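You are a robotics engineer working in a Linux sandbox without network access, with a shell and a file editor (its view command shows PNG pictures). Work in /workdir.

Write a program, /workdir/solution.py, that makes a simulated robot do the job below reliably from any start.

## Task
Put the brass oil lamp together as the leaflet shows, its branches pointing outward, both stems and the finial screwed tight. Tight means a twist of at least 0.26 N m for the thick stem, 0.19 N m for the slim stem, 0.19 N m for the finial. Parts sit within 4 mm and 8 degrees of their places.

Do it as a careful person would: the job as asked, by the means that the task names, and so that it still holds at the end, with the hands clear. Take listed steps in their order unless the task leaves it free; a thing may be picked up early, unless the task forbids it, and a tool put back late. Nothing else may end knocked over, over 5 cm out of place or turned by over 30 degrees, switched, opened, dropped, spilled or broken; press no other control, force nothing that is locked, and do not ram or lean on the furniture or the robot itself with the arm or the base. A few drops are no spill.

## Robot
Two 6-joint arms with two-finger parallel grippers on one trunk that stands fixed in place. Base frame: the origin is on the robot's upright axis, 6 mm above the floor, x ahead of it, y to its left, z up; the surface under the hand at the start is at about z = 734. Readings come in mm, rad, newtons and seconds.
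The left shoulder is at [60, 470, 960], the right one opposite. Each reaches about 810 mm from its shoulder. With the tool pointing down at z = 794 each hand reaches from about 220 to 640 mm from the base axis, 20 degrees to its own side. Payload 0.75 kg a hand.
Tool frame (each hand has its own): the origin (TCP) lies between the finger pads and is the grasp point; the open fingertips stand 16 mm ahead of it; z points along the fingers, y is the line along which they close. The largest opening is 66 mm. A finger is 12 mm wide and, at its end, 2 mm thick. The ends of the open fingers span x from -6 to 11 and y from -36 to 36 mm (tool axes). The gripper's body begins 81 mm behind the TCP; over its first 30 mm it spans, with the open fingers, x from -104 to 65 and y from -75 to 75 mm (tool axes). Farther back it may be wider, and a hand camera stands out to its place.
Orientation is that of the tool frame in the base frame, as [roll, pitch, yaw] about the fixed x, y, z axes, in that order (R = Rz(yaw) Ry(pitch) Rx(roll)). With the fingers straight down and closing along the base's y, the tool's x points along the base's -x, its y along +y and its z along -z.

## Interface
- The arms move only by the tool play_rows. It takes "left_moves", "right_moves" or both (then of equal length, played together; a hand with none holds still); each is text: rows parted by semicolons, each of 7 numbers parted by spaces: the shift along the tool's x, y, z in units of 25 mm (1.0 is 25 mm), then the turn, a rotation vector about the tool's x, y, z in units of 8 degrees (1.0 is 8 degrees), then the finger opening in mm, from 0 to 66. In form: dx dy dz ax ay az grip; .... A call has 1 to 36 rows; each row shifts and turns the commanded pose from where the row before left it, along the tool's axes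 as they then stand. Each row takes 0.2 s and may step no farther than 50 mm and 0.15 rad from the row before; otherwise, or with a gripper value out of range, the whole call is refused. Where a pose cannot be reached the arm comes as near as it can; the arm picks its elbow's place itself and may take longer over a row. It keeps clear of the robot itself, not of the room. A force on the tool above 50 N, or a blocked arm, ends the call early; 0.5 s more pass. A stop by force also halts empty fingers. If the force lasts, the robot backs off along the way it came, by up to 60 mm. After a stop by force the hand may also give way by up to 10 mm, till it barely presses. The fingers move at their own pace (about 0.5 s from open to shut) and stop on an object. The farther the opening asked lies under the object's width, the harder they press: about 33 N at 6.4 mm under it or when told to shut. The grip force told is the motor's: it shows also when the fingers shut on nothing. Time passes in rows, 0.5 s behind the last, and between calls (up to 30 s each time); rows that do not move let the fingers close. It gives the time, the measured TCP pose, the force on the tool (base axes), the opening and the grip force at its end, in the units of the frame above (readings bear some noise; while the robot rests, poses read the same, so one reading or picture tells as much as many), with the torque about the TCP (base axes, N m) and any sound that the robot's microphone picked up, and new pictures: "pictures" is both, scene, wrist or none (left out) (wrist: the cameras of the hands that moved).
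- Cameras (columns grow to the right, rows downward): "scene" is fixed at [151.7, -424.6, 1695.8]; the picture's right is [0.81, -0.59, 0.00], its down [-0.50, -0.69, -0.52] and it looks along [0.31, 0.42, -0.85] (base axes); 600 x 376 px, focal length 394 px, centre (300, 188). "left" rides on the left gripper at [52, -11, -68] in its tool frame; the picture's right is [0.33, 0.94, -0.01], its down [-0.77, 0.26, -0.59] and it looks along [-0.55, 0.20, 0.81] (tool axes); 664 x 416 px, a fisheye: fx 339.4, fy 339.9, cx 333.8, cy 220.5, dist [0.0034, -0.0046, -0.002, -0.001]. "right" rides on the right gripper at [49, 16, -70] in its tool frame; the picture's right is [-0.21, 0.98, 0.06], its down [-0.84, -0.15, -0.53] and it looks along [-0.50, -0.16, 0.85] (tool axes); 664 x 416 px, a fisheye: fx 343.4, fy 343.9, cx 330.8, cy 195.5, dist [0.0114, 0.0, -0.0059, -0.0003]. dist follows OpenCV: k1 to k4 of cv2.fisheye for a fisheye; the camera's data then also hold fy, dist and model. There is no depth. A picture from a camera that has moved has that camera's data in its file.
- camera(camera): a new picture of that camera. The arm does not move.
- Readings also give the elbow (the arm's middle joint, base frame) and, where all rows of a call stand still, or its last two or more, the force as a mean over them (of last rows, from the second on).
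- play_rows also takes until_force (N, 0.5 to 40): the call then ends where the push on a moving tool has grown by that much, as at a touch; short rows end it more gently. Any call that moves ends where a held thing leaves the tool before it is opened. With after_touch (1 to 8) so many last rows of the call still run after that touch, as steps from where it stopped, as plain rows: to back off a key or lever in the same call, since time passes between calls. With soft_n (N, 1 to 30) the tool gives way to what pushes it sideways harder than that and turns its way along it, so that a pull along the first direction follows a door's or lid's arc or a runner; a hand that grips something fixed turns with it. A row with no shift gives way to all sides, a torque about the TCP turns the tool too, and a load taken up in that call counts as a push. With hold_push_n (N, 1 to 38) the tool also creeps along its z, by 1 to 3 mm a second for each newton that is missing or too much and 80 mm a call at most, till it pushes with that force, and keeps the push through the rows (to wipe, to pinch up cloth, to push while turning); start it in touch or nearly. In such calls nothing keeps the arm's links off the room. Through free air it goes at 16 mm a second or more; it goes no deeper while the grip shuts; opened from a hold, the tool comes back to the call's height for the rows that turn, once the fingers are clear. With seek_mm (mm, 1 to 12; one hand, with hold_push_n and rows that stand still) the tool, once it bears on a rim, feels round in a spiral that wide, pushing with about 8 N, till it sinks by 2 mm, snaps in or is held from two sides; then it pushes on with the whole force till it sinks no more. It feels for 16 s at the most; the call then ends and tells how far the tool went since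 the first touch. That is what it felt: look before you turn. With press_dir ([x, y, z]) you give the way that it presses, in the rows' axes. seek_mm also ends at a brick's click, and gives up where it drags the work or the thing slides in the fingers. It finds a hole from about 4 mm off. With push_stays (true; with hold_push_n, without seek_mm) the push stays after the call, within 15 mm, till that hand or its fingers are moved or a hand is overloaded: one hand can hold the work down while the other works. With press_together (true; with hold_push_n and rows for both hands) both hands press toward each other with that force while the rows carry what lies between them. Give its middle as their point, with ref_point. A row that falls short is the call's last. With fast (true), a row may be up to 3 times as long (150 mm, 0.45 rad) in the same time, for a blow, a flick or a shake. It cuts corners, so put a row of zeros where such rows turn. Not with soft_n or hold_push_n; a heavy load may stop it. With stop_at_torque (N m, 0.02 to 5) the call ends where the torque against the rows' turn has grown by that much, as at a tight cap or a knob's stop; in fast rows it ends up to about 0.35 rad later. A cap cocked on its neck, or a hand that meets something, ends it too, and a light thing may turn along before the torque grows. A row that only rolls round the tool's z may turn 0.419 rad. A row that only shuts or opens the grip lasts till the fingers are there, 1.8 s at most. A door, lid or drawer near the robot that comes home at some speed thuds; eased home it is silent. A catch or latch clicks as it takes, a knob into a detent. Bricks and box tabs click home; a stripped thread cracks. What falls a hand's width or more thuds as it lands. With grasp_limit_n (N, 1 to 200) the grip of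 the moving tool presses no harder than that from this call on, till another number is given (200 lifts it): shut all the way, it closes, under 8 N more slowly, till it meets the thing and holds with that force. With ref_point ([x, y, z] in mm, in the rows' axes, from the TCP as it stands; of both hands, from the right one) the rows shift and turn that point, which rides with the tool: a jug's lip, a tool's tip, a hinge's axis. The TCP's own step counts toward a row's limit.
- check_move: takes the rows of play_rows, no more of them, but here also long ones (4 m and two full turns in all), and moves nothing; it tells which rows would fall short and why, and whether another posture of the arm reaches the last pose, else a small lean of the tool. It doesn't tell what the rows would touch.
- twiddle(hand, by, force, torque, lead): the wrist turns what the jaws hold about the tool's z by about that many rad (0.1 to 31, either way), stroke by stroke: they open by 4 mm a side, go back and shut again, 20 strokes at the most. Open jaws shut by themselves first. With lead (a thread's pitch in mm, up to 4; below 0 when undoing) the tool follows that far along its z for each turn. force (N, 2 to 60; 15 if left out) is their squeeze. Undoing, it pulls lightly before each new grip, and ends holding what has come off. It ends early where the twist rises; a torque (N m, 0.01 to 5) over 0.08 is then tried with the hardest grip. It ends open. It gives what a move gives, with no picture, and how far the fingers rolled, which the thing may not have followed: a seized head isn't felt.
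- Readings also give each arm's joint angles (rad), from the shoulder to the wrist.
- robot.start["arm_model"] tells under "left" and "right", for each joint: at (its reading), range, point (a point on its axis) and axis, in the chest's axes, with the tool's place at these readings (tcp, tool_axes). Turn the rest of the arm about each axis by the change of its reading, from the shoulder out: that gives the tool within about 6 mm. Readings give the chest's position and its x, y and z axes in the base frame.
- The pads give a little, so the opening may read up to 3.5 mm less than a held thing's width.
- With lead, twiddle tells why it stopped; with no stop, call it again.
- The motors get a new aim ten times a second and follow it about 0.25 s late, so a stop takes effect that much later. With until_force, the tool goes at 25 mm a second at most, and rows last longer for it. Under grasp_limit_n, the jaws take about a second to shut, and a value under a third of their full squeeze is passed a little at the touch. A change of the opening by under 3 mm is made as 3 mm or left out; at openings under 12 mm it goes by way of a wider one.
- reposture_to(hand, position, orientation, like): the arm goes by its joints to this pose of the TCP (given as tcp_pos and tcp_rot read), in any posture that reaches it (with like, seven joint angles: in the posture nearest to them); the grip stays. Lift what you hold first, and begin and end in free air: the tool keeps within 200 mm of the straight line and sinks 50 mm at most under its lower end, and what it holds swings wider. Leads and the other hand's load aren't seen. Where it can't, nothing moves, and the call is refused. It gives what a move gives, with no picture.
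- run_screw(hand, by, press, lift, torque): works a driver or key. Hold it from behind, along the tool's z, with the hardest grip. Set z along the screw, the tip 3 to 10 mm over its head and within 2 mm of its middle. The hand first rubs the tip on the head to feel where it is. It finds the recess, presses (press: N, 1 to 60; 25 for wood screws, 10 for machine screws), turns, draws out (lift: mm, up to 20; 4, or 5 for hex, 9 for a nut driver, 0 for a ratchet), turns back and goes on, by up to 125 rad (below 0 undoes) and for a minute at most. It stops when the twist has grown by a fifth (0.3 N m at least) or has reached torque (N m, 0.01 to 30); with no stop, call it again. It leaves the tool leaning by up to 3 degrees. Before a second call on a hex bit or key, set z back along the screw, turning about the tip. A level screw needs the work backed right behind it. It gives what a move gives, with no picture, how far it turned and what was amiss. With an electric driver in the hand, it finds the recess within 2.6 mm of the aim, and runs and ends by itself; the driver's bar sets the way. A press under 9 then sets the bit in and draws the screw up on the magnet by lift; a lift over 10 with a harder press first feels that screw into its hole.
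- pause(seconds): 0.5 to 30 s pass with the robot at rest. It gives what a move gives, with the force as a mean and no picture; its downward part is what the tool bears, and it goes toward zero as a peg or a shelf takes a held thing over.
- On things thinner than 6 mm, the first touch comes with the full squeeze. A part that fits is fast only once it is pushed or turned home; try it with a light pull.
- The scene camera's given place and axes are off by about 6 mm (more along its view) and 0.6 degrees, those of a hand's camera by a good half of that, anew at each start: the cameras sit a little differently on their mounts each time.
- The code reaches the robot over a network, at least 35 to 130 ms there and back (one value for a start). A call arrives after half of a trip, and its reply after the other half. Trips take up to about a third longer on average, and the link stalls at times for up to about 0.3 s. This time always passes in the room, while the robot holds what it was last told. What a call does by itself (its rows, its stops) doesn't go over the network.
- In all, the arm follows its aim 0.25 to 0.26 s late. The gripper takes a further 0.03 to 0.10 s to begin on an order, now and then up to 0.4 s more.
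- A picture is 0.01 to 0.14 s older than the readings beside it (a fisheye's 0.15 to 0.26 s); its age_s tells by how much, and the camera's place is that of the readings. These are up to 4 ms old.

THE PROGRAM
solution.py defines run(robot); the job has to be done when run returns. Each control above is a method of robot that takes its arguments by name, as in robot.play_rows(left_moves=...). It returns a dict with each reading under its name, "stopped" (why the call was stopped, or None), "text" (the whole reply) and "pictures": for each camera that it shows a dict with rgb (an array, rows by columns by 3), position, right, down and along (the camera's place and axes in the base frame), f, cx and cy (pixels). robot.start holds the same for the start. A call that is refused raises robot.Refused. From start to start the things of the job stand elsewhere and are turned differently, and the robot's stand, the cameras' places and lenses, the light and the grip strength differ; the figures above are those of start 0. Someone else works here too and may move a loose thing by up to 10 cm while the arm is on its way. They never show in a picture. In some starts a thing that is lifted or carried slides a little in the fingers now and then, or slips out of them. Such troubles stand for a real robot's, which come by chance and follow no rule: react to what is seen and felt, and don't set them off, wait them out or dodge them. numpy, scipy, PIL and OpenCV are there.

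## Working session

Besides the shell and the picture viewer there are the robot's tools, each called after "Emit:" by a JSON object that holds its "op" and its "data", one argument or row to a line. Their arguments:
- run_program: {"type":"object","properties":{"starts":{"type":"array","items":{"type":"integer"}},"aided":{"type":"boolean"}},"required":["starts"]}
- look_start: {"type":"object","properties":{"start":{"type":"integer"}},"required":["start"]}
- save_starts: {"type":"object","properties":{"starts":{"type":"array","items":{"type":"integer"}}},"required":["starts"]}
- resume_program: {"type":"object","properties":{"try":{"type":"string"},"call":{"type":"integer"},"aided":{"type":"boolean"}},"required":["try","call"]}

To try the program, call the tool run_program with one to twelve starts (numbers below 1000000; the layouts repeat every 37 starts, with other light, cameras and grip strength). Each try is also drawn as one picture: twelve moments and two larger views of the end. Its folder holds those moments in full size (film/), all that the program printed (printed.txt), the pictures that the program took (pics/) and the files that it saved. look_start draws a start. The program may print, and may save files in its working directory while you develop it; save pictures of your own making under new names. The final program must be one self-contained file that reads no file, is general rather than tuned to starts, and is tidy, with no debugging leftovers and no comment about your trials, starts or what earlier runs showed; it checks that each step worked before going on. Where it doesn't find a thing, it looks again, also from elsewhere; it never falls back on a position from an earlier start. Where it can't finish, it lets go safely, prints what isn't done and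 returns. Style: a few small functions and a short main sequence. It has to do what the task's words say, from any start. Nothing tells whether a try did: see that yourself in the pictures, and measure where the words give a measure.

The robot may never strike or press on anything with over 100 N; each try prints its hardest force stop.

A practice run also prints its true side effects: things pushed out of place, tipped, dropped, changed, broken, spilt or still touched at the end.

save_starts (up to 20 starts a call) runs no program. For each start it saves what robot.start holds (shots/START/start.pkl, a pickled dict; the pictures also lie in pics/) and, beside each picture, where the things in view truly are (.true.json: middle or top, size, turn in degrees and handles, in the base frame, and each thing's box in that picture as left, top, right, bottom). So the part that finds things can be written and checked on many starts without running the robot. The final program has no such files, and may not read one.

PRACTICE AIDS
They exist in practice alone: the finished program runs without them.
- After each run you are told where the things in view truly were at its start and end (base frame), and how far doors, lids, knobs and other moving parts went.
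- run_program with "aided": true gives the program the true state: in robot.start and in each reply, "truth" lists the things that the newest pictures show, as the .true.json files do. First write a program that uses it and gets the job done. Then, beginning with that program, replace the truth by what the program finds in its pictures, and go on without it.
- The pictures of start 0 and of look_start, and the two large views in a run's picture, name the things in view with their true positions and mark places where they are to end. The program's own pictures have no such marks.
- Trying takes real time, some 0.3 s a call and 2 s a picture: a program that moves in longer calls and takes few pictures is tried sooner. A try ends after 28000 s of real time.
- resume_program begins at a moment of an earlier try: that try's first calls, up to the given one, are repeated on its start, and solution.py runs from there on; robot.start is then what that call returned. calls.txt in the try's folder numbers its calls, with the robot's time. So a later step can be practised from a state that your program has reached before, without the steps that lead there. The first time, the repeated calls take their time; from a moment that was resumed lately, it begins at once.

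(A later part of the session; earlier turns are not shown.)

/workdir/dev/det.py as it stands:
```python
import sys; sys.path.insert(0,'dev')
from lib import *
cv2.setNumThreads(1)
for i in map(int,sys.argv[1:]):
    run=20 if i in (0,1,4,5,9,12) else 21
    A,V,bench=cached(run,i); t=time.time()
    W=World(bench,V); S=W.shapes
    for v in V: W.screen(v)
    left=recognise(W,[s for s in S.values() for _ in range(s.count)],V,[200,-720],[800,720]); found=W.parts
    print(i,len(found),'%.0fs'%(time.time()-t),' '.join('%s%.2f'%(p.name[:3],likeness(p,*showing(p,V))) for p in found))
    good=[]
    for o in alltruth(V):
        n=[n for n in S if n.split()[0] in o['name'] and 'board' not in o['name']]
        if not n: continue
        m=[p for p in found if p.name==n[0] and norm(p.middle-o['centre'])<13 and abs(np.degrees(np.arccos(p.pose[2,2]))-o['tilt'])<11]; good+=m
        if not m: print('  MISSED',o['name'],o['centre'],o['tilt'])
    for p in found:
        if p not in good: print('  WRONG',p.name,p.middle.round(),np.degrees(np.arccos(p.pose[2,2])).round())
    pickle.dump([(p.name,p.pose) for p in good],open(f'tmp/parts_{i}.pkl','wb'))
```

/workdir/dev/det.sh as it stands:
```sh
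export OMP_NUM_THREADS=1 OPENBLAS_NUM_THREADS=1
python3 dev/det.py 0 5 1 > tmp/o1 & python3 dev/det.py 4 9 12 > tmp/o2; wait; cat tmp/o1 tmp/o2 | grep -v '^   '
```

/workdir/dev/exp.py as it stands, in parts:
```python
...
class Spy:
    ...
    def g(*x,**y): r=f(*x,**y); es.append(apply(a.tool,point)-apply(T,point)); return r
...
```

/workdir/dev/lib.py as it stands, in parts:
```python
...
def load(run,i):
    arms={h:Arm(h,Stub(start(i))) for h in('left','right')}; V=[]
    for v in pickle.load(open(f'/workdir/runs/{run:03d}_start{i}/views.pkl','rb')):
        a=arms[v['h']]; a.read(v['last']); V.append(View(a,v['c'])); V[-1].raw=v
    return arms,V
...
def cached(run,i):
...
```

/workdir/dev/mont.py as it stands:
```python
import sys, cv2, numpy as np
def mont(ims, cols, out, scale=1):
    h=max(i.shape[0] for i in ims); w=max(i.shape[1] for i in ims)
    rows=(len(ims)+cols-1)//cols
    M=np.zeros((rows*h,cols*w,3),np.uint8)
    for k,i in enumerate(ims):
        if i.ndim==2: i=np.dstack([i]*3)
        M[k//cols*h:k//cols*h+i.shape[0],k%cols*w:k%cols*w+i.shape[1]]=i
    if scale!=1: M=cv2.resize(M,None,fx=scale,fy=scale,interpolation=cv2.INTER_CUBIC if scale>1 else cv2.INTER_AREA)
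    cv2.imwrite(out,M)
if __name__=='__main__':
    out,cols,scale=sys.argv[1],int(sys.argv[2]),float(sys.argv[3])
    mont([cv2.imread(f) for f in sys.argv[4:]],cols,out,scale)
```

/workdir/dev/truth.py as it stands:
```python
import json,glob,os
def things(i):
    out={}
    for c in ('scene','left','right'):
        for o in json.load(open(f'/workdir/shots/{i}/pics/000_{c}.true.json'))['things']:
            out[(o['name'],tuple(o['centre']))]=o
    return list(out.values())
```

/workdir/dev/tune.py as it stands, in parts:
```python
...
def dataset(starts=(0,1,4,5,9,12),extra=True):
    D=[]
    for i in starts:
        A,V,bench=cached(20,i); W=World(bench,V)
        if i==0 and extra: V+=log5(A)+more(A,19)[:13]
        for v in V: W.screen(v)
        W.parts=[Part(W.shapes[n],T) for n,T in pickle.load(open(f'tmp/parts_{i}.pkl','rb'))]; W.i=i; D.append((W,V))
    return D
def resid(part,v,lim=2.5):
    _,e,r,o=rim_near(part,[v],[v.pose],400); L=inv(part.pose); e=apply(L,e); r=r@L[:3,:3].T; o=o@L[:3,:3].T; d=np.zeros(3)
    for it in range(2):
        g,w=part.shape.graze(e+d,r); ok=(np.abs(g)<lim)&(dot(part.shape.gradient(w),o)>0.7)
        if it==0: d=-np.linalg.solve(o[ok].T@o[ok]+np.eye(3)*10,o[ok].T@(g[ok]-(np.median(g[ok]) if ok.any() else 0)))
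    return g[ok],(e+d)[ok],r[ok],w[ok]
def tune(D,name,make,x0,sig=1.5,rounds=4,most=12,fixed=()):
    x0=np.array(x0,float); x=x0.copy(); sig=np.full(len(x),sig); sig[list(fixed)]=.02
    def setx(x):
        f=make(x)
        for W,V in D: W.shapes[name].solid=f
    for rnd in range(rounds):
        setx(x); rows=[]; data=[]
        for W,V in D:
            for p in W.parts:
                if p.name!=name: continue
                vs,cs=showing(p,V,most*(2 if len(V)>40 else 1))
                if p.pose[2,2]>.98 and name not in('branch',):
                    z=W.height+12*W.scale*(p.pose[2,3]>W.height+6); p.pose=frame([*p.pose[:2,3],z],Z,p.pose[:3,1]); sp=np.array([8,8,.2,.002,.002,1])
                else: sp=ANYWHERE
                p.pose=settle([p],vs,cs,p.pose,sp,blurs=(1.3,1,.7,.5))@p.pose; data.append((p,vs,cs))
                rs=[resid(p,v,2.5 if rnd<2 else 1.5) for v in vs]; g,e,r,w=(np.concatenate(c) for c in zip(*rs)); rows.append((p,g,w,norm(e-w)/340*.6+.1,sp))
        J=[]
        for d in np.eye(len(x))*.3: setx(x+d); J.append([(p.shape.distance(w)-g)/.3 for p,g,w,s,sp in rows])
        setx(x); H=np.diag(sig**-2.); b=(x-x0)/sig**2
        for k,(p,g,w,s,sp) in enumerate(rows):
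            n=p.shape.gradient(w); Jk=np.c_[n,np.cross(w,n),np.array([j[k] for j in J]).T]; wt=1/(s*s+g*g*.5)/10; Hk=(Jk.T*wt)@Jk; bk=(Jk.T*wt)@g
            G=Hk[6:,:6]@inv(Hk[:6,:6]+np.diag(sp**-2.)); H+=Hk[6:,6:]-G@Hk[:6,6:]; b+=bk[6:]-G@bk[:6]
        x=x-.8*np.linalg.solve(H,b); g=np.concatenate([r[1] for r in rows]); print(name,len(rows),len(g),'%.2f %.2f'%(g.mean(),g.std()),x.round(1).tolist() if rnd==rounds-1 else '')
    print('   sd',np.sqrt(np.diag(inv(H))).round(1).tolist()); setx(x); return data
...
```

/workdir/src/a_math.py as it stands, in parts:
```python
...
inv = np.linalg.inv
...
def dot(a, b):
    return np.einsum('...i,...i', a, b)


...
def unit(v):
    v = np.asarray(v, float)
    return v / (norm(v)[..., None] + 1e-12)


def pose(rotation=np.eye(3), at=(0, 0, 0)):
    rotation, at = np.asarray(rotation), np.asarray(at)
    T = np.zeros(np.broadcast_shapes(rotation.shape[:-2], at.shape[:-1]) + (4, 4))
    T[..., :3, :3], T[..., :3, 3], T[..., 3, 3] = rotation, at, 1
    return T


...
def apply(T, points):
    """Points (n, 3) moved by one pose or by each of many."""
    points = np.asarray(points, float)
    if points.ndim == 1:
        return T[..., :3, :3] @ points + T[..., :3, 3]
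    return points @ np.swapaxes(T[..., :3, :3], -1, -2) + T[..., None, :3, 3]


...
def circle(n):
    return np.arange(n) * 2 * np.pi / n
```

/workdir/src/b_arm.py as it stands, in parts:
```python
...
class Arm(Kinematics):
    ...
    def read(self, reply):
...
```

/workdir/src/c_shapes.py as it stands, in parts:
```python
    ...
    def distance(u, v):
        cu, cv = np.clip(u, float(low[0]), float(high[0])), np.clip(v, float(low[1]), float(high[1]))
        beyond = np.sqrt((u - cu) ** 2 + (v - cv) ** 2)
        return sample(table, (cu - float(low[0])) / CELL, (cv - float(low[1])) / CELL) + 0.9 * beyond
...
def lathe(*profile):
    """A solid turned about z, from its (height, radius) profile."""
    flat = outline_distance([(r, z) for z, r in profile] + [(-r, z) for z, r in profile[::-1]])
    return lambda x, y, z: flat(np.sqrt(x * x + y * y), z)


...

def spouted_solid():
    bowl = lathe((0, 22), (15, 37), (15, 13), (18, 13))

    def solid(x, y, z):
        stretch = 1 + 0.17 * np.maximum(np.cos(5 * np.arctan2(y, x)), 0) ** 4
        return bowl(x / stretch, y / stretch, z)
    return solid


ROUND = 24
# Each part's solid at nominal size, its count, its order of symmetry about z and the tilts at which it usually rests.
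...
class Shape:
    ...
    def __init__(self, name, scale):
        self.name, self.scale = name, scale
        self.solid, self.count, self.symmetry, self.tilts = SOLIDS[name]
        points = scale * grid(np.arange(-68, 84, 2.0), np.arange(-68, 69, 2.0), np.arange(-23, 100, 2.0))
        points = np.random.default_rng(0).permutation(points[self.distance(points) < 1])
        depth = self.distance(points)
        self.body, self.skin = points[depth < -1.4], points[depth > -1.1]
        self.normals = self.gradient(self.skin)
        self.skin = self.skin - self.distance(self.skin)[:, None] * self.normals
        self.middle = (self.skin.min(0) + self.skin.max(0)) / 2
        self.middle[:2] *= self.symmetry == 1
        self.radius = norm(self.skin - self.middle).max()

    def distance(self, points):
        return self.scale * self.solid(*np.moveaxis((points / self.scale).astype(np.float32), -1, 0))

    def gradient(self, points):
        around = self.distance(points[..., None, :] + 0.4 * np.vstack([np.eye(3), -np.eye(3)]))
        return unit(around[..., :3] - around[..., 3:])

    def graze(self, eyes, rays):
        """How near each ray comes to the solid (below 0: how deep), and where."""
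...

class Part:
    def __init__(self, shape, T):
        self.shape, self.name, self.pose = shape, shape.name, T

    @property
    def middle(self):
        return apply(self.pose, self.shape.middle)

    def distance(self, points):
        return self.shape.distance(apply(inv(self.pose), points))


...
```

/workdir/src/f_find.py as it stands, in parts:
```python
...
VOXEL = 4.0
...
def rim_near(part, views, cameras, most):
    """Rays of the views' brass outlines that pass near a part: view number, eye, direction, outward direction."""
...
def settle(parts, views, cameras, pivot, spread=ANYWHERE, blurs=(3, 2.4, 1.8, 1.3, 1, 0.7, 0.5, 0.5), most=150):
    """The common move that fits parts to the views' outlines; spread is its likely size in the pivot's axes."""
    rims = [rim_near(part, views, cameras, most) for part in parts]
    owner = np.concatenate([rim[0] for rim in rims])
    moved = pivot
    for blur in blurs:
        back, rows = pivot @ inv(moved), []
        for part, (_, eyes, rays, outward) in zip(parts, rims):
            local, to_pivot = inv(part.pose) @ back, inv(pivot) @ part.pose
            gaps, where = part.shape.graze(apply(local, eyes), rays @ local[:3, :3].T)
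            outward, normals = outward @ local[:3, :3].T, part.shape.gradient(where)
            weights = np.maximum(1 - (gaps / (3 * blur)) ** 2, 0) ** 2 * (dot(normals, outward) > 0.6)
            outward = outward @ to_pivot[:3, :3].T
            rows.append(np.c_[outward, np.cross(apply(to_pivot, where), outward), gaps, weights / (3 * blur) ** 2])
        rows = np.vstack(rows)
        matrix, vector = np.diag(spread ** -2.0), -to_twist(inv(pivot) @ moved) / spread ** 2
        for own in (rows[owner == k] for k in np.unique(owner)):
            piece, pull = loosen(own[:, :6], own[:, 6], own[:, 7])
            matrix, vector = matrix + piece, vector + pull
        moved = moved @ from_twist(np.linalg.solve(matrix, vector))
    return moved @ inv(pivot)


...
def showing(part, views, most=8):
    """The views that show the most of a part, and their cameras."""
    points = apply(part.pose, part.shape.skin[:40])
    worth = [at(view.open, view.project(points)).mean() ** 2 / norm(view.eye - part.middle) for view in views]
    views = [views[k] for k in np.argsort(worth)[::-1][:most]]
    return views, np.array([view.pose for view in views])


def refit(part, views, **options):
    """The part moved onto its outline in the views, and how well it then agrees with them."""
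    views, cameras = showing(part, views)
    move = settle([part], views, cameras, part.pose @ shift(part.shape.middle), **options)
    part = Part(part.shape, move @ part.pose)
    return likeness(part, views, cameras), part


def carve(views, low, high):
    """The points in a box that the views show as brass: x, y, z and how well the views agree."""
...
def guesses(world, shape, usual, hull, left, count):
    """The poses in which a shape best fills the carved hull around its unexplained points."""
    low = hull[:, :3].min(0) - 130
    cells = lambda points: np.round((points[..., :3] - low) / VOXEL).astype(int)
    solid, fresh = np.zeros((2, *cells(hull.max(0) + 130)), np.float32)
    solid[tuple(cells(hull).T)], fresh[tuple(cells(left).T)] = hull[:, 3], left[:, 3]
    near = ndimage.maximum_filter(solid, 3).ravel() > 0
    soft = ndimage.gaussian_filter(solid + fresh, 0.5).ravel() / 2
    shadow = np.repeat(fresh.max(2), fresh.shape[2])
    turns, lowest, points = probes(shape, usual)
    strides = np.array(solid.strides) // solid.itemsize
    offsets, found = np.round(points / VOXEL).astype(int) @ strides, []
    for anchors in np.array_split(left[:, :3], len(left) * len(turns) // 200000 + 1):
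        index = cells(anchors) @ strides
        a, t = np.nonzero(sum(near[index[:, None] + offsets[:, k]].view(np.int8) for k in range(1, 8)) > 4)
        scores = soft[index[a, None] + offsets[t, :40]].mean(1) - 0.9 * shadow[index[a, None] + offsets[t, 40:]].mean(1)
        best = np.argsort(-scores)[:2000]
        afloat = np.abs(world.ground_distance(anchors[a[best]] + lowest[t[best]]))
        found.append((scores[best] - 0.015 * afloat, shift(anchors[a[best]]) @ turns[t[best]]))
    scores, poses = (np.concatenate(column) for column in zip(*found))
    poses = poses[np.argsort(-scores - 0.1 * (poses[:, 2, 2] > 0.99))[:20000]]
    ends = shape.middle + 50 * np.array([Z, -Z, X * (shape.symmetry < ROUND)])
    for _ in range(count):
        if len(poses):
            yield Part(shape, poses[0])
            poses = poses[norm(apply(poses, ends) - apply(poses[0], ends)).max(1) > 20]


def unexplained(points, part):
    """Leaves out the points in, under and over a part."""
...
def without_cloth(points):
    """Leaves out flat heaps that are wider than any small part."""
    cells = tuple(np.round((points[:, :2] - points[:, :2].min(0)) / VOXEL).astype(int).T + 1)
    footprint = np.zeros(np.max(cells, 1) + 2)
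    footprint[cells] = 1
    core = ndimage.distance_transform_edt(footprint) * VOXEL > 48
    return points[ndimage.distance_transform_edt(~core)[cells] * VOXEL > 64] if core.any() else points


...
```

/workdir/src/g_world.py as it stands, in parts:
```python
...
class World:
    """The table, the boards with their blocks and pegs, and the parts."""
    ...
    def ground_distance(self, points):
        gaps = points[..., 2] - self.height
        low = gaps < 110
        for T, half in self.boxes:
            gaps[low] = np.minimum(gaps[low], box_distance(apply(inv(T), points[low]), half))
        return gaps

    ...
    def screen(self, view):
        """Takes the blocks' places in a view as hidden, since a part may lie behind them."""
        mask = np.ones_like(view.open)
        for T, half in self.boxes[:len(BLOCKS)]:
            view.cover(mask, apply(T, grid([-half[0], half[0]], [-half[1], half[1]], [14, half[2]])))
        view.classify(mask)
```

View /workdir/tmp/m.png

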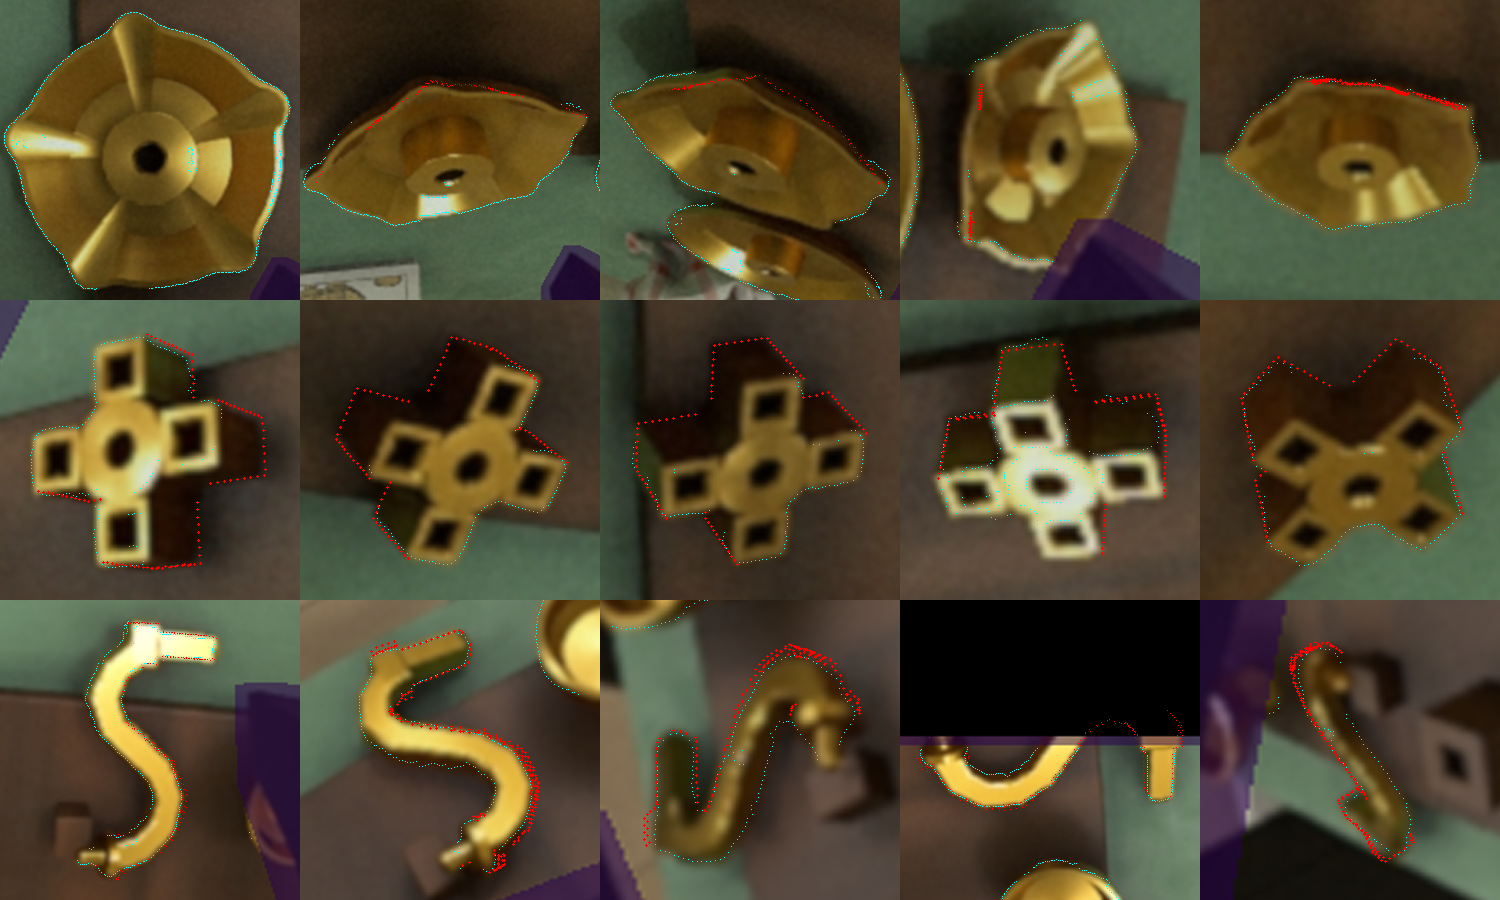

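```bash
cd /workdir && python3 - <<'E'
s=open('src/f_find.py').read()
old=s[s.index("            gaps, where = part.shape.graze(apply(local, eyes)"):s.index("            outward = outward @ to_pivot")]
s=s.replace(old,'''            outward = outward @ local[:3, :3].T
            gaps, where = part.shape.overhang(apply(local, eyes), rays @ local[:3, :3].T, outward, 2 * blur)
            weights = np.maximum(1 - (gaps / (3 * blur)) ** 2, 0) ** 2
''')
open('src/f_find.py','w').write(s)
s=open('src/c_shapes.py').read()
s=s.replace('''

class Part:''','''
    def overhang(self, eyes, rays, outward, reach):
        """How far each ray lies beyond the stretch of the silhouette that faces its way, and where."""
        gaps, where = self.graze(eyes + reach * outward, rays)
        normals = self.gradient(where)
        facing = dot(normals, outward)
        return np.where(facing > 0.7, gaps - reach * facing, 99), where - gaps[:, None] * normals


class Part:''').replace("depth < -1.4","depth < -1")
open('src/c_shapes.py','w').write(s)
s=open('dev/tune.py').read()
s=s.replace("g,w=part.shape.graze(e+d,r); ok=(np.abs(g)<lim)&(dot(part.shape.gradient(w),o)>0.7)","g,w=part.shape.overhang(e+d,r,o,lim*.7); ok=(np.abs(g)<lim)").replace("return g[ok],(e+d)[ok],r[ok],w[ok]","return g[ok],(e+d)[ok],r[ok],(w+o)[ok]")
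s=s.replace("        J=[]\n","        J=[]; G0=[p.shape.distance(w) for p,g,w,s,sp in rows]\n").replace("-g)/.3 for p,g,w,s,sp in rows]","-g0)/.3 for (p,g,w,s,sp),g0 in zip(rows,G0)]")
open('dev/tune.py','w').write(s)
E
cat > tmp/c.py <<'E'
import sys; sys.path.insert(0,'dev')
from tune import *
D=dataset((0,4,5)); ims=[]
for W,V in D:
  p=[p for p in W.parts if p.name=='spouted dish'][0]
  for z in (14,16,18):
    im=np.zeros((560,560,3),np.uint8)
    for r in (35,40,45,50): cv2.circle(im,(280,280),r*5,(120,0,0))
    for v in showing(p,V,14)[0]:
        if unit(v.eye-p.middle)[2]<.72: continue
        _,e,r,o=rim_near(p,[v],[v.pose],900); L=inv(p.pose); e=apply(L,e)/W.scale; r=r@L[:3,:3].T
        P=e+r*((z-e[:,2])/r[:,2])[:,None]
        for u in (P[:,:2]*5+280).astype(int): cv2.circle(im,tuple(u.tolist()),0,(255,255,255))
    ims.append(im)
mont(ims,3,'tmp/m.png',.8)
E
python3 tmp/c.py
```

```text
(no output)
```

View /workdir/tmp/m.png

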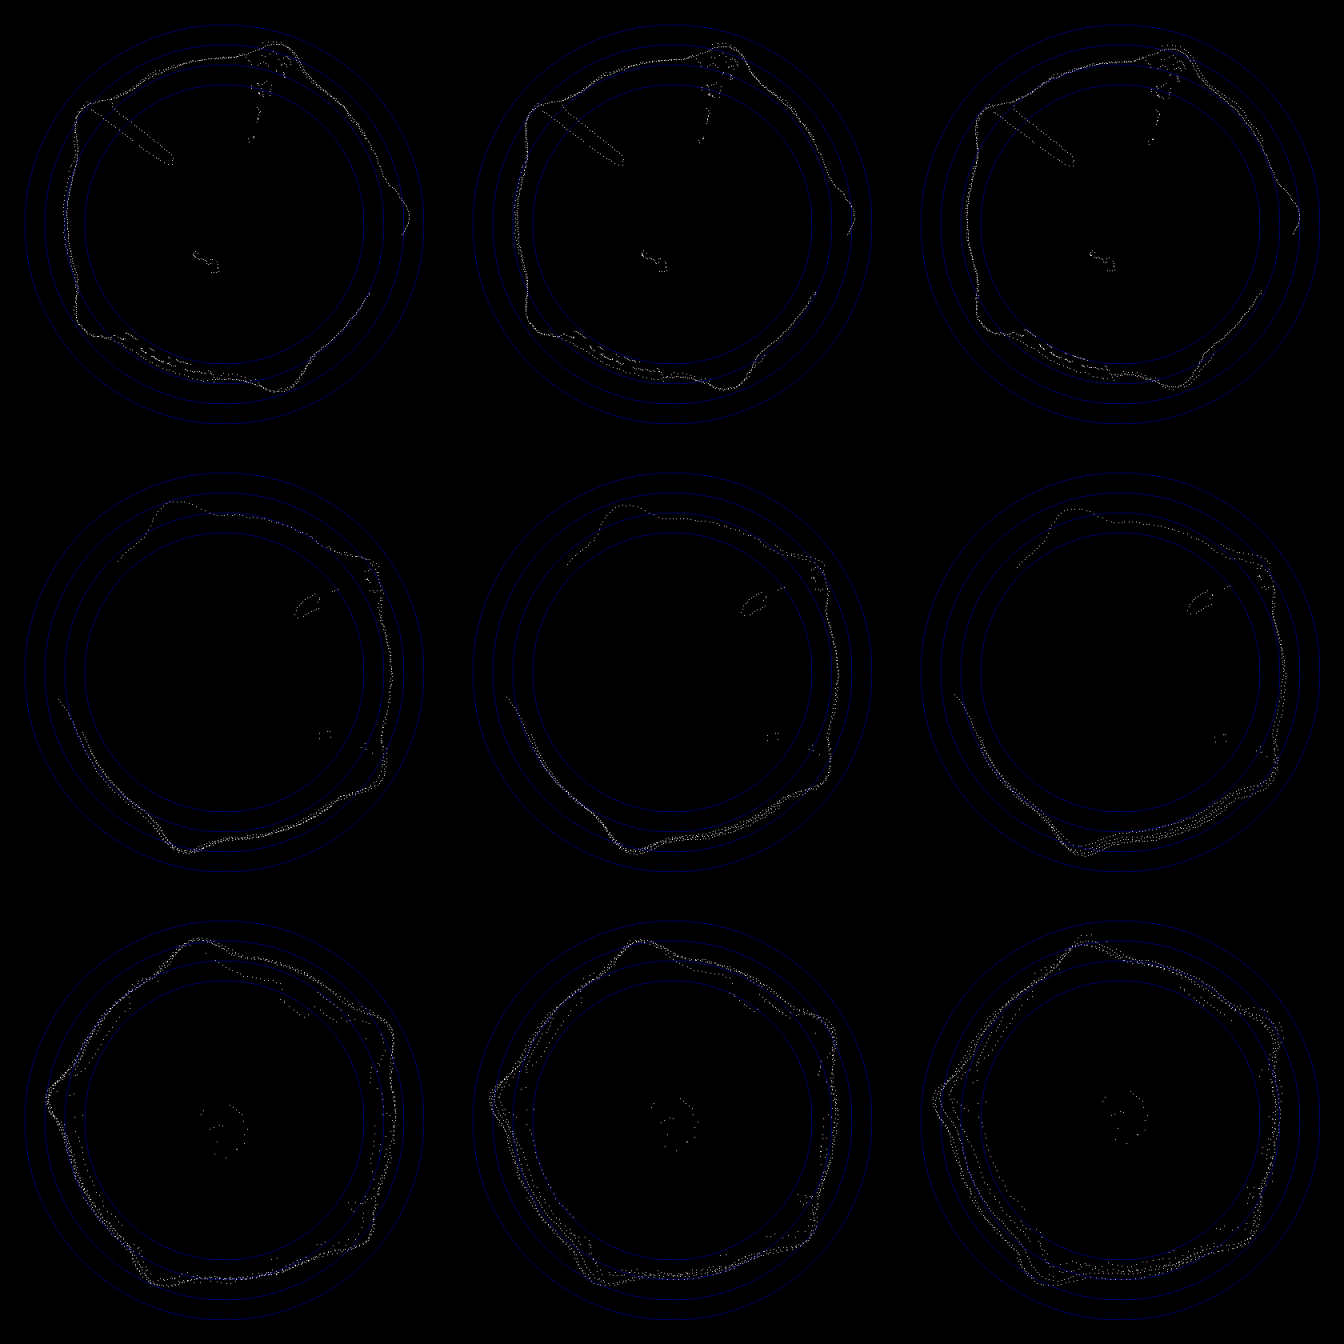

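```bash
cd /workdir && python3 - <<'E'
s=open('src/c_shapes.py').read()
a=s.index("def spouted_solid"); b=s.index("ROUND = 24")
s=s[:a]+'''def spouted_solid():
    bowl = lathe((0, 22), (14, 40.3), (16, 40.3), (16, 37), (4, 22), (4, 13), (18, 13))

    def solid(x, y, z):
        spout = np.exp(4 * np.cos(5 * np.arctan2(y, x)) - 4) * (x * x + y * y > 400)
        return bowl(x / (1 + 0.14 * spout), y / (1 + 0.14 * spout), z * (1 + 0.12 * spout))
    return solid


'''+s[b:]
open('src/c_shapes.py','w').write(s)
E
sh dev/det.sh
```

```text
0 15 16s foo0.93 dri0.76 spo0.88 thi0.66 hub0.71 cup0.95 sli0.71 cup0.89 cup0.87 cup0.78 fin0.89 bra0.90 bra0.77 bra0.68 bra0.74
5 9 91s foo0.89 dri0.78 spo0.89 cup0.86 cup0.69 hub0.56 cup0.55 bra0.71 bra0.37
  MISSED lamp branch [412.0, 444.0, 755.0] 90
  MISSED lamp branch [602.0, -411.0, 769.0] 8
  MISSED oil cup [290.0, 329.0, 767.0] 0
  MISSED thick stem [333.0, 275.0, 769.0] 90
  MISSED slim stem [522.0, -351.0, 764.0] 90
  MISSED finial [343.0, 141.0, 749.0] 100
1 15 17s foo0.93 dri0.85 hub0.90 cup0.86 cup0.82 cup0.75 cup0.84 sli0.65 spo0.60 thi0.81 fin0.48 bra0.60 bra0.55 bra0.81 bra0.64
  MISSED lamp branch [619.0, -368.0, 763.0] 83
  WRONG branch [ 617. -363.  765.] 97.0
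4 15 15s foo0.83 dri0.88 spo0.89 hub0.77 cup0.77 cup0.65 cup0.67 sli0.76 fin0.91 thi0.86 cup0.79 bra0.36 bra0.81 bra0.57 bra0.65
  MISSED lamp branch [696.0, 291.0, 756.0] 90
  WRONG branch [696. 282. 757.] 101.0
9 12 21s foo0.90 dri0.84 spo0.86 thi0.85 hub0.75 cup0.81 cup0.76 cup0.82 cup0.52 fin0.90 bra0.75 bra0.47
  MISSED lamp branch [467.0, -408.0, 764.0] 90
  MISSED lamp branch [655.0, -500.0, 764.0] 90
  MISSED slim stem [414.0, 294.0, 771.0] 90
12 11 19s foo0.87 dri0.79 spo0.71 thi0.82 hub0.83 sli0.83 cup0.43 fin0.70 bra0.56 bra0.89 bra0.54
  MISSED oil cup [285.0, -435.0, 747.0] 0
  MISSED lamp branch [287.0, -232.0, 747.0] 98
  MISSED oil cup [475.0, -310.0, 758.0] 0
  MISSED oil cup [558.0, -453.0, 747.0] 0
  MISSED oil cup [556.0, -208.0, 758.0] 0
  WRONG cup [ 557. -451.  758.] 84.0
```

```bash
cd /workdir && cat > tmp/c.py <<'E'
import sys; sys.path.insert(0,'dev')
from lib import *
ims=[]
for i,n in ((5,'slim stem'),(12,'cup'),(9,'slim stem')):
    A,V,bench=cached(20,i); W=World(bench,V)
    for v in V: W.screen(v)
    left=carve(V,[200,-720,bench[0]+2],[800,720,bench[0]+115]); hull=left=left[W.ground_distance(left[:,:3])>0]
    for m,T in pickle.load(open(f'tmp/parts_{i}.pkl','rb')): left=unexplained(left,Part(W.shapes[m],T))
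    left=without_cloth(left)
    H=np.zeros((150,360,3))
    for c,h in ((0,hull),(1,left)): np.maximum.at(H[...,c],(149-((h[:,0]-200)/4).astype(int),359-((h[:,1]+720)/4).astype(int)),h[:,3]*255)
    im=cv2.resize(H.astype(np.uint8),None,fx=3,fy=3,interpolation=0)
    for k,g in enumerate(guesses(W,W.shapes[n],True,hull,left,8)):
        l,p=refit(g,V); print(g.middle.round(),g.pose[:3,2],round(l,2),p.middle.round())
        cv2.putText(im,str(k),(int((720-g.middle[1])*.75),int((800-g.middle[0])*.75)),0,.4,(0,0,255))
    ims.append(im)
mont(ims,1,'tmp/m.png')
E
python3 tmp/c.py
```

```text
[736. 172. 789.] [0. 0. 1.] -0.14 [736. 171. 791.]
[760.  80. 789.] [0. 0. 1.] -0.18 [758.  81. 787.]
[760. 172. 789.] [0. 0. 1.] -0.54 [762. 172. 791.]
[788.  16. 789.] [0. 0. 1.] -0.55 [788.  16. 789.]
[784. 132. 789.] [0. 0. 1.] -0.61 [781. 131. 785.]
[764. -16. 789.] [0. 0. 1.] -0.24 [763. -21. 788.]
[740.  76. 789.] [0. 0. 1.] -0.25 [738.  76. 791.]
[736. 100. 789.] [0. 0. 1.] -0.33 [736. 100. 787.]
[ 557. -456.  749.] [0.55 0.69 0.47] 0.26 [ 556. -459.  756.]
[ 289. -436.  749.] [0.55 0.69 0.47] -0.02 [ 286. -442.  752.]
[ 284. -437.  749.] [-0.65 -0.6   0.47] -0.11 [ 289. -438.  748.]
[ 557. -208.  761.] [0.55 0.69 0.47] 0.15 [ 555. -211.  761.]
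[ 477. -308.  761.] [0.55 0.69 0.47] -0.12 [ 477. -309.  759.]
[ 556. -457.  749.] [-0.65 -0.6   0.47] 0.08 [ 561. -454.  749.]
[ 487. -292.  761.] [-0.44 -0.76  0.47] 0.37 [ 485. -303.  760.]
[ 476. -313.  761.] [-0.65 -0.6   0.47] 0.39 [ 479. -308.  761.]
[408. 296. 769.] [0. 1. 0.] 0.52 [409. 296. 772.]
[409. 285. 769.] [-0.26 -0.97  0.  ] -0.37 [408. 288. 771.]
[ 640. -652.  761.] [-1.  0.  0.] -0.07 [ 637. -646.  763.]
[ 652. -484.  773.] [0. 1. 0.] -0.48 [ 657. -486.  768.]
[ 668. -632.  761.] [1. 0. 0.] 0.1 [ 664. -641.  758.]
[408. 260. 773.] [-0. -1.  0.] -0.34 [406. 263. 773.]
[412. 296. 761.] [-0. -1.  0.] -0.27 [410. 295. 768.]
[ 660. -508.  773.] [-0. -1.  0.] -0.44 [ 664. -509.  764.]
```

View /workdir/tmp/m.png

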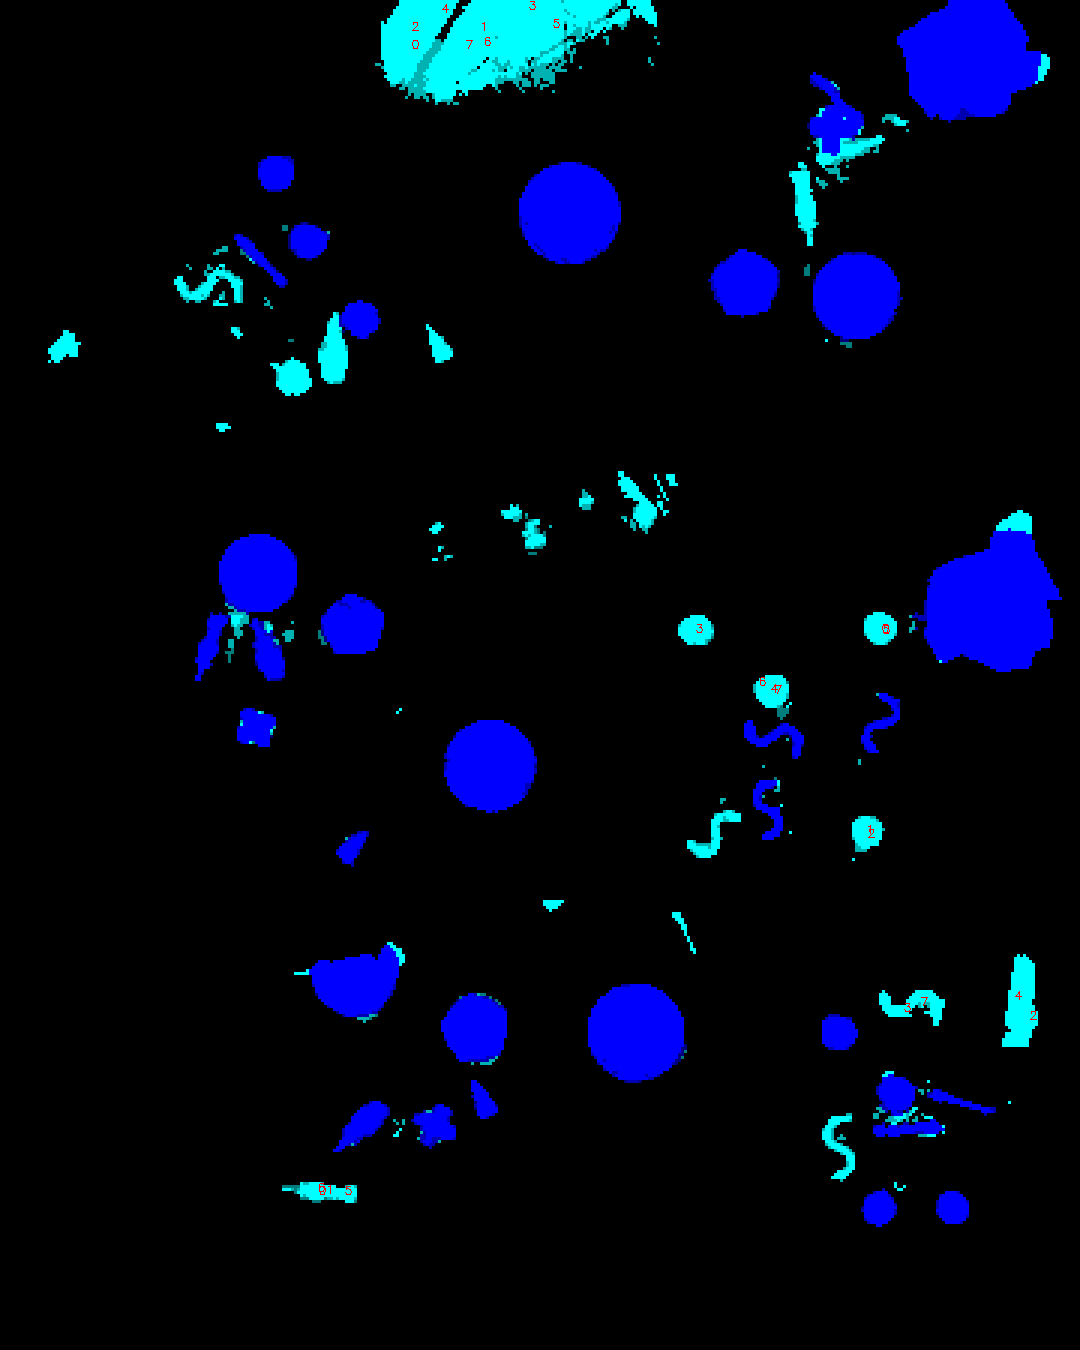

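```bash
cd /workdir && python3 - <<'E'
s=open('src/f_find.py').read()
s=s.replace("min(0) - 130","min(0) - 32 * VOXEL").replace("max(0) + 130","max(0) + 32 * VOXEL").replace("np.repeat(fresh.max(2),","np.repeat(np.sqrt(fresh.max(2)),").replace("- 0.9 * shadow","- shadow")
s=s.replace(".astype(int).T + 1)\n    footprint = np.zeros(np.max(cells, 1) + 2)",".astype(int).T)\n    footprint = np.zeros(np.max(cells, 1) + 1)")
open('src/f_find.py','w').write(s)
E
sh dev/det.sh
```

```text
0 15 8s foo0.93 dri0.73 spo0.88 thi0.66 hub0.71 cup0.95 cup0.86 cup0.85 cup0.78 sli0.72 fin0.88 bra0.89 bra0.77 bra0.74 bra0.68
5 15 38s foo0.89 dri0.77 spo0.89 hub0.68 cup0.86 cup0.69 sli0.79 fin0.78 bra0.71 thi0.48 cup0.66 cup0.37 bra0.51 bra0.37 bra0.47
1 15 12s foo0.93 dri0.83 thi0.80 hub0.93 cup0.84 cup0.85 cup0.84 cup0.75 sli0.64 bra0.80 bra0.72 bra0.63 spo0.60 fin0.51 bra0.55
4 15 11s foo0.84 dri0.89 spo0.89 thi0.88 hub0.77 cup0.77 cup0.78 cup0.68 cup0.69 sli0.77 fin0.91 bra0.81 bra0.81 bra0.65 bra0.55
9 14 17s foo0.90 dri0.88 spo0.93 thi0.84 hub0.75 cup0.77 cup0.79 cup0.80 fin0.88 bra0.76 cup0.54 sli0.52 bra0.47 bra0.44
  MISSED lamp branch [492.0, -495.0, 786.0] 0
12 15 8s foo0.87 dri0.82 spo0.76 thi0.81 hub0.83 cup0.87 cup0.85 cup0.77 cup0.67 sli0.82 fin0.76 bra0.89 bra0.71 bra0.79 bra0.77
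```

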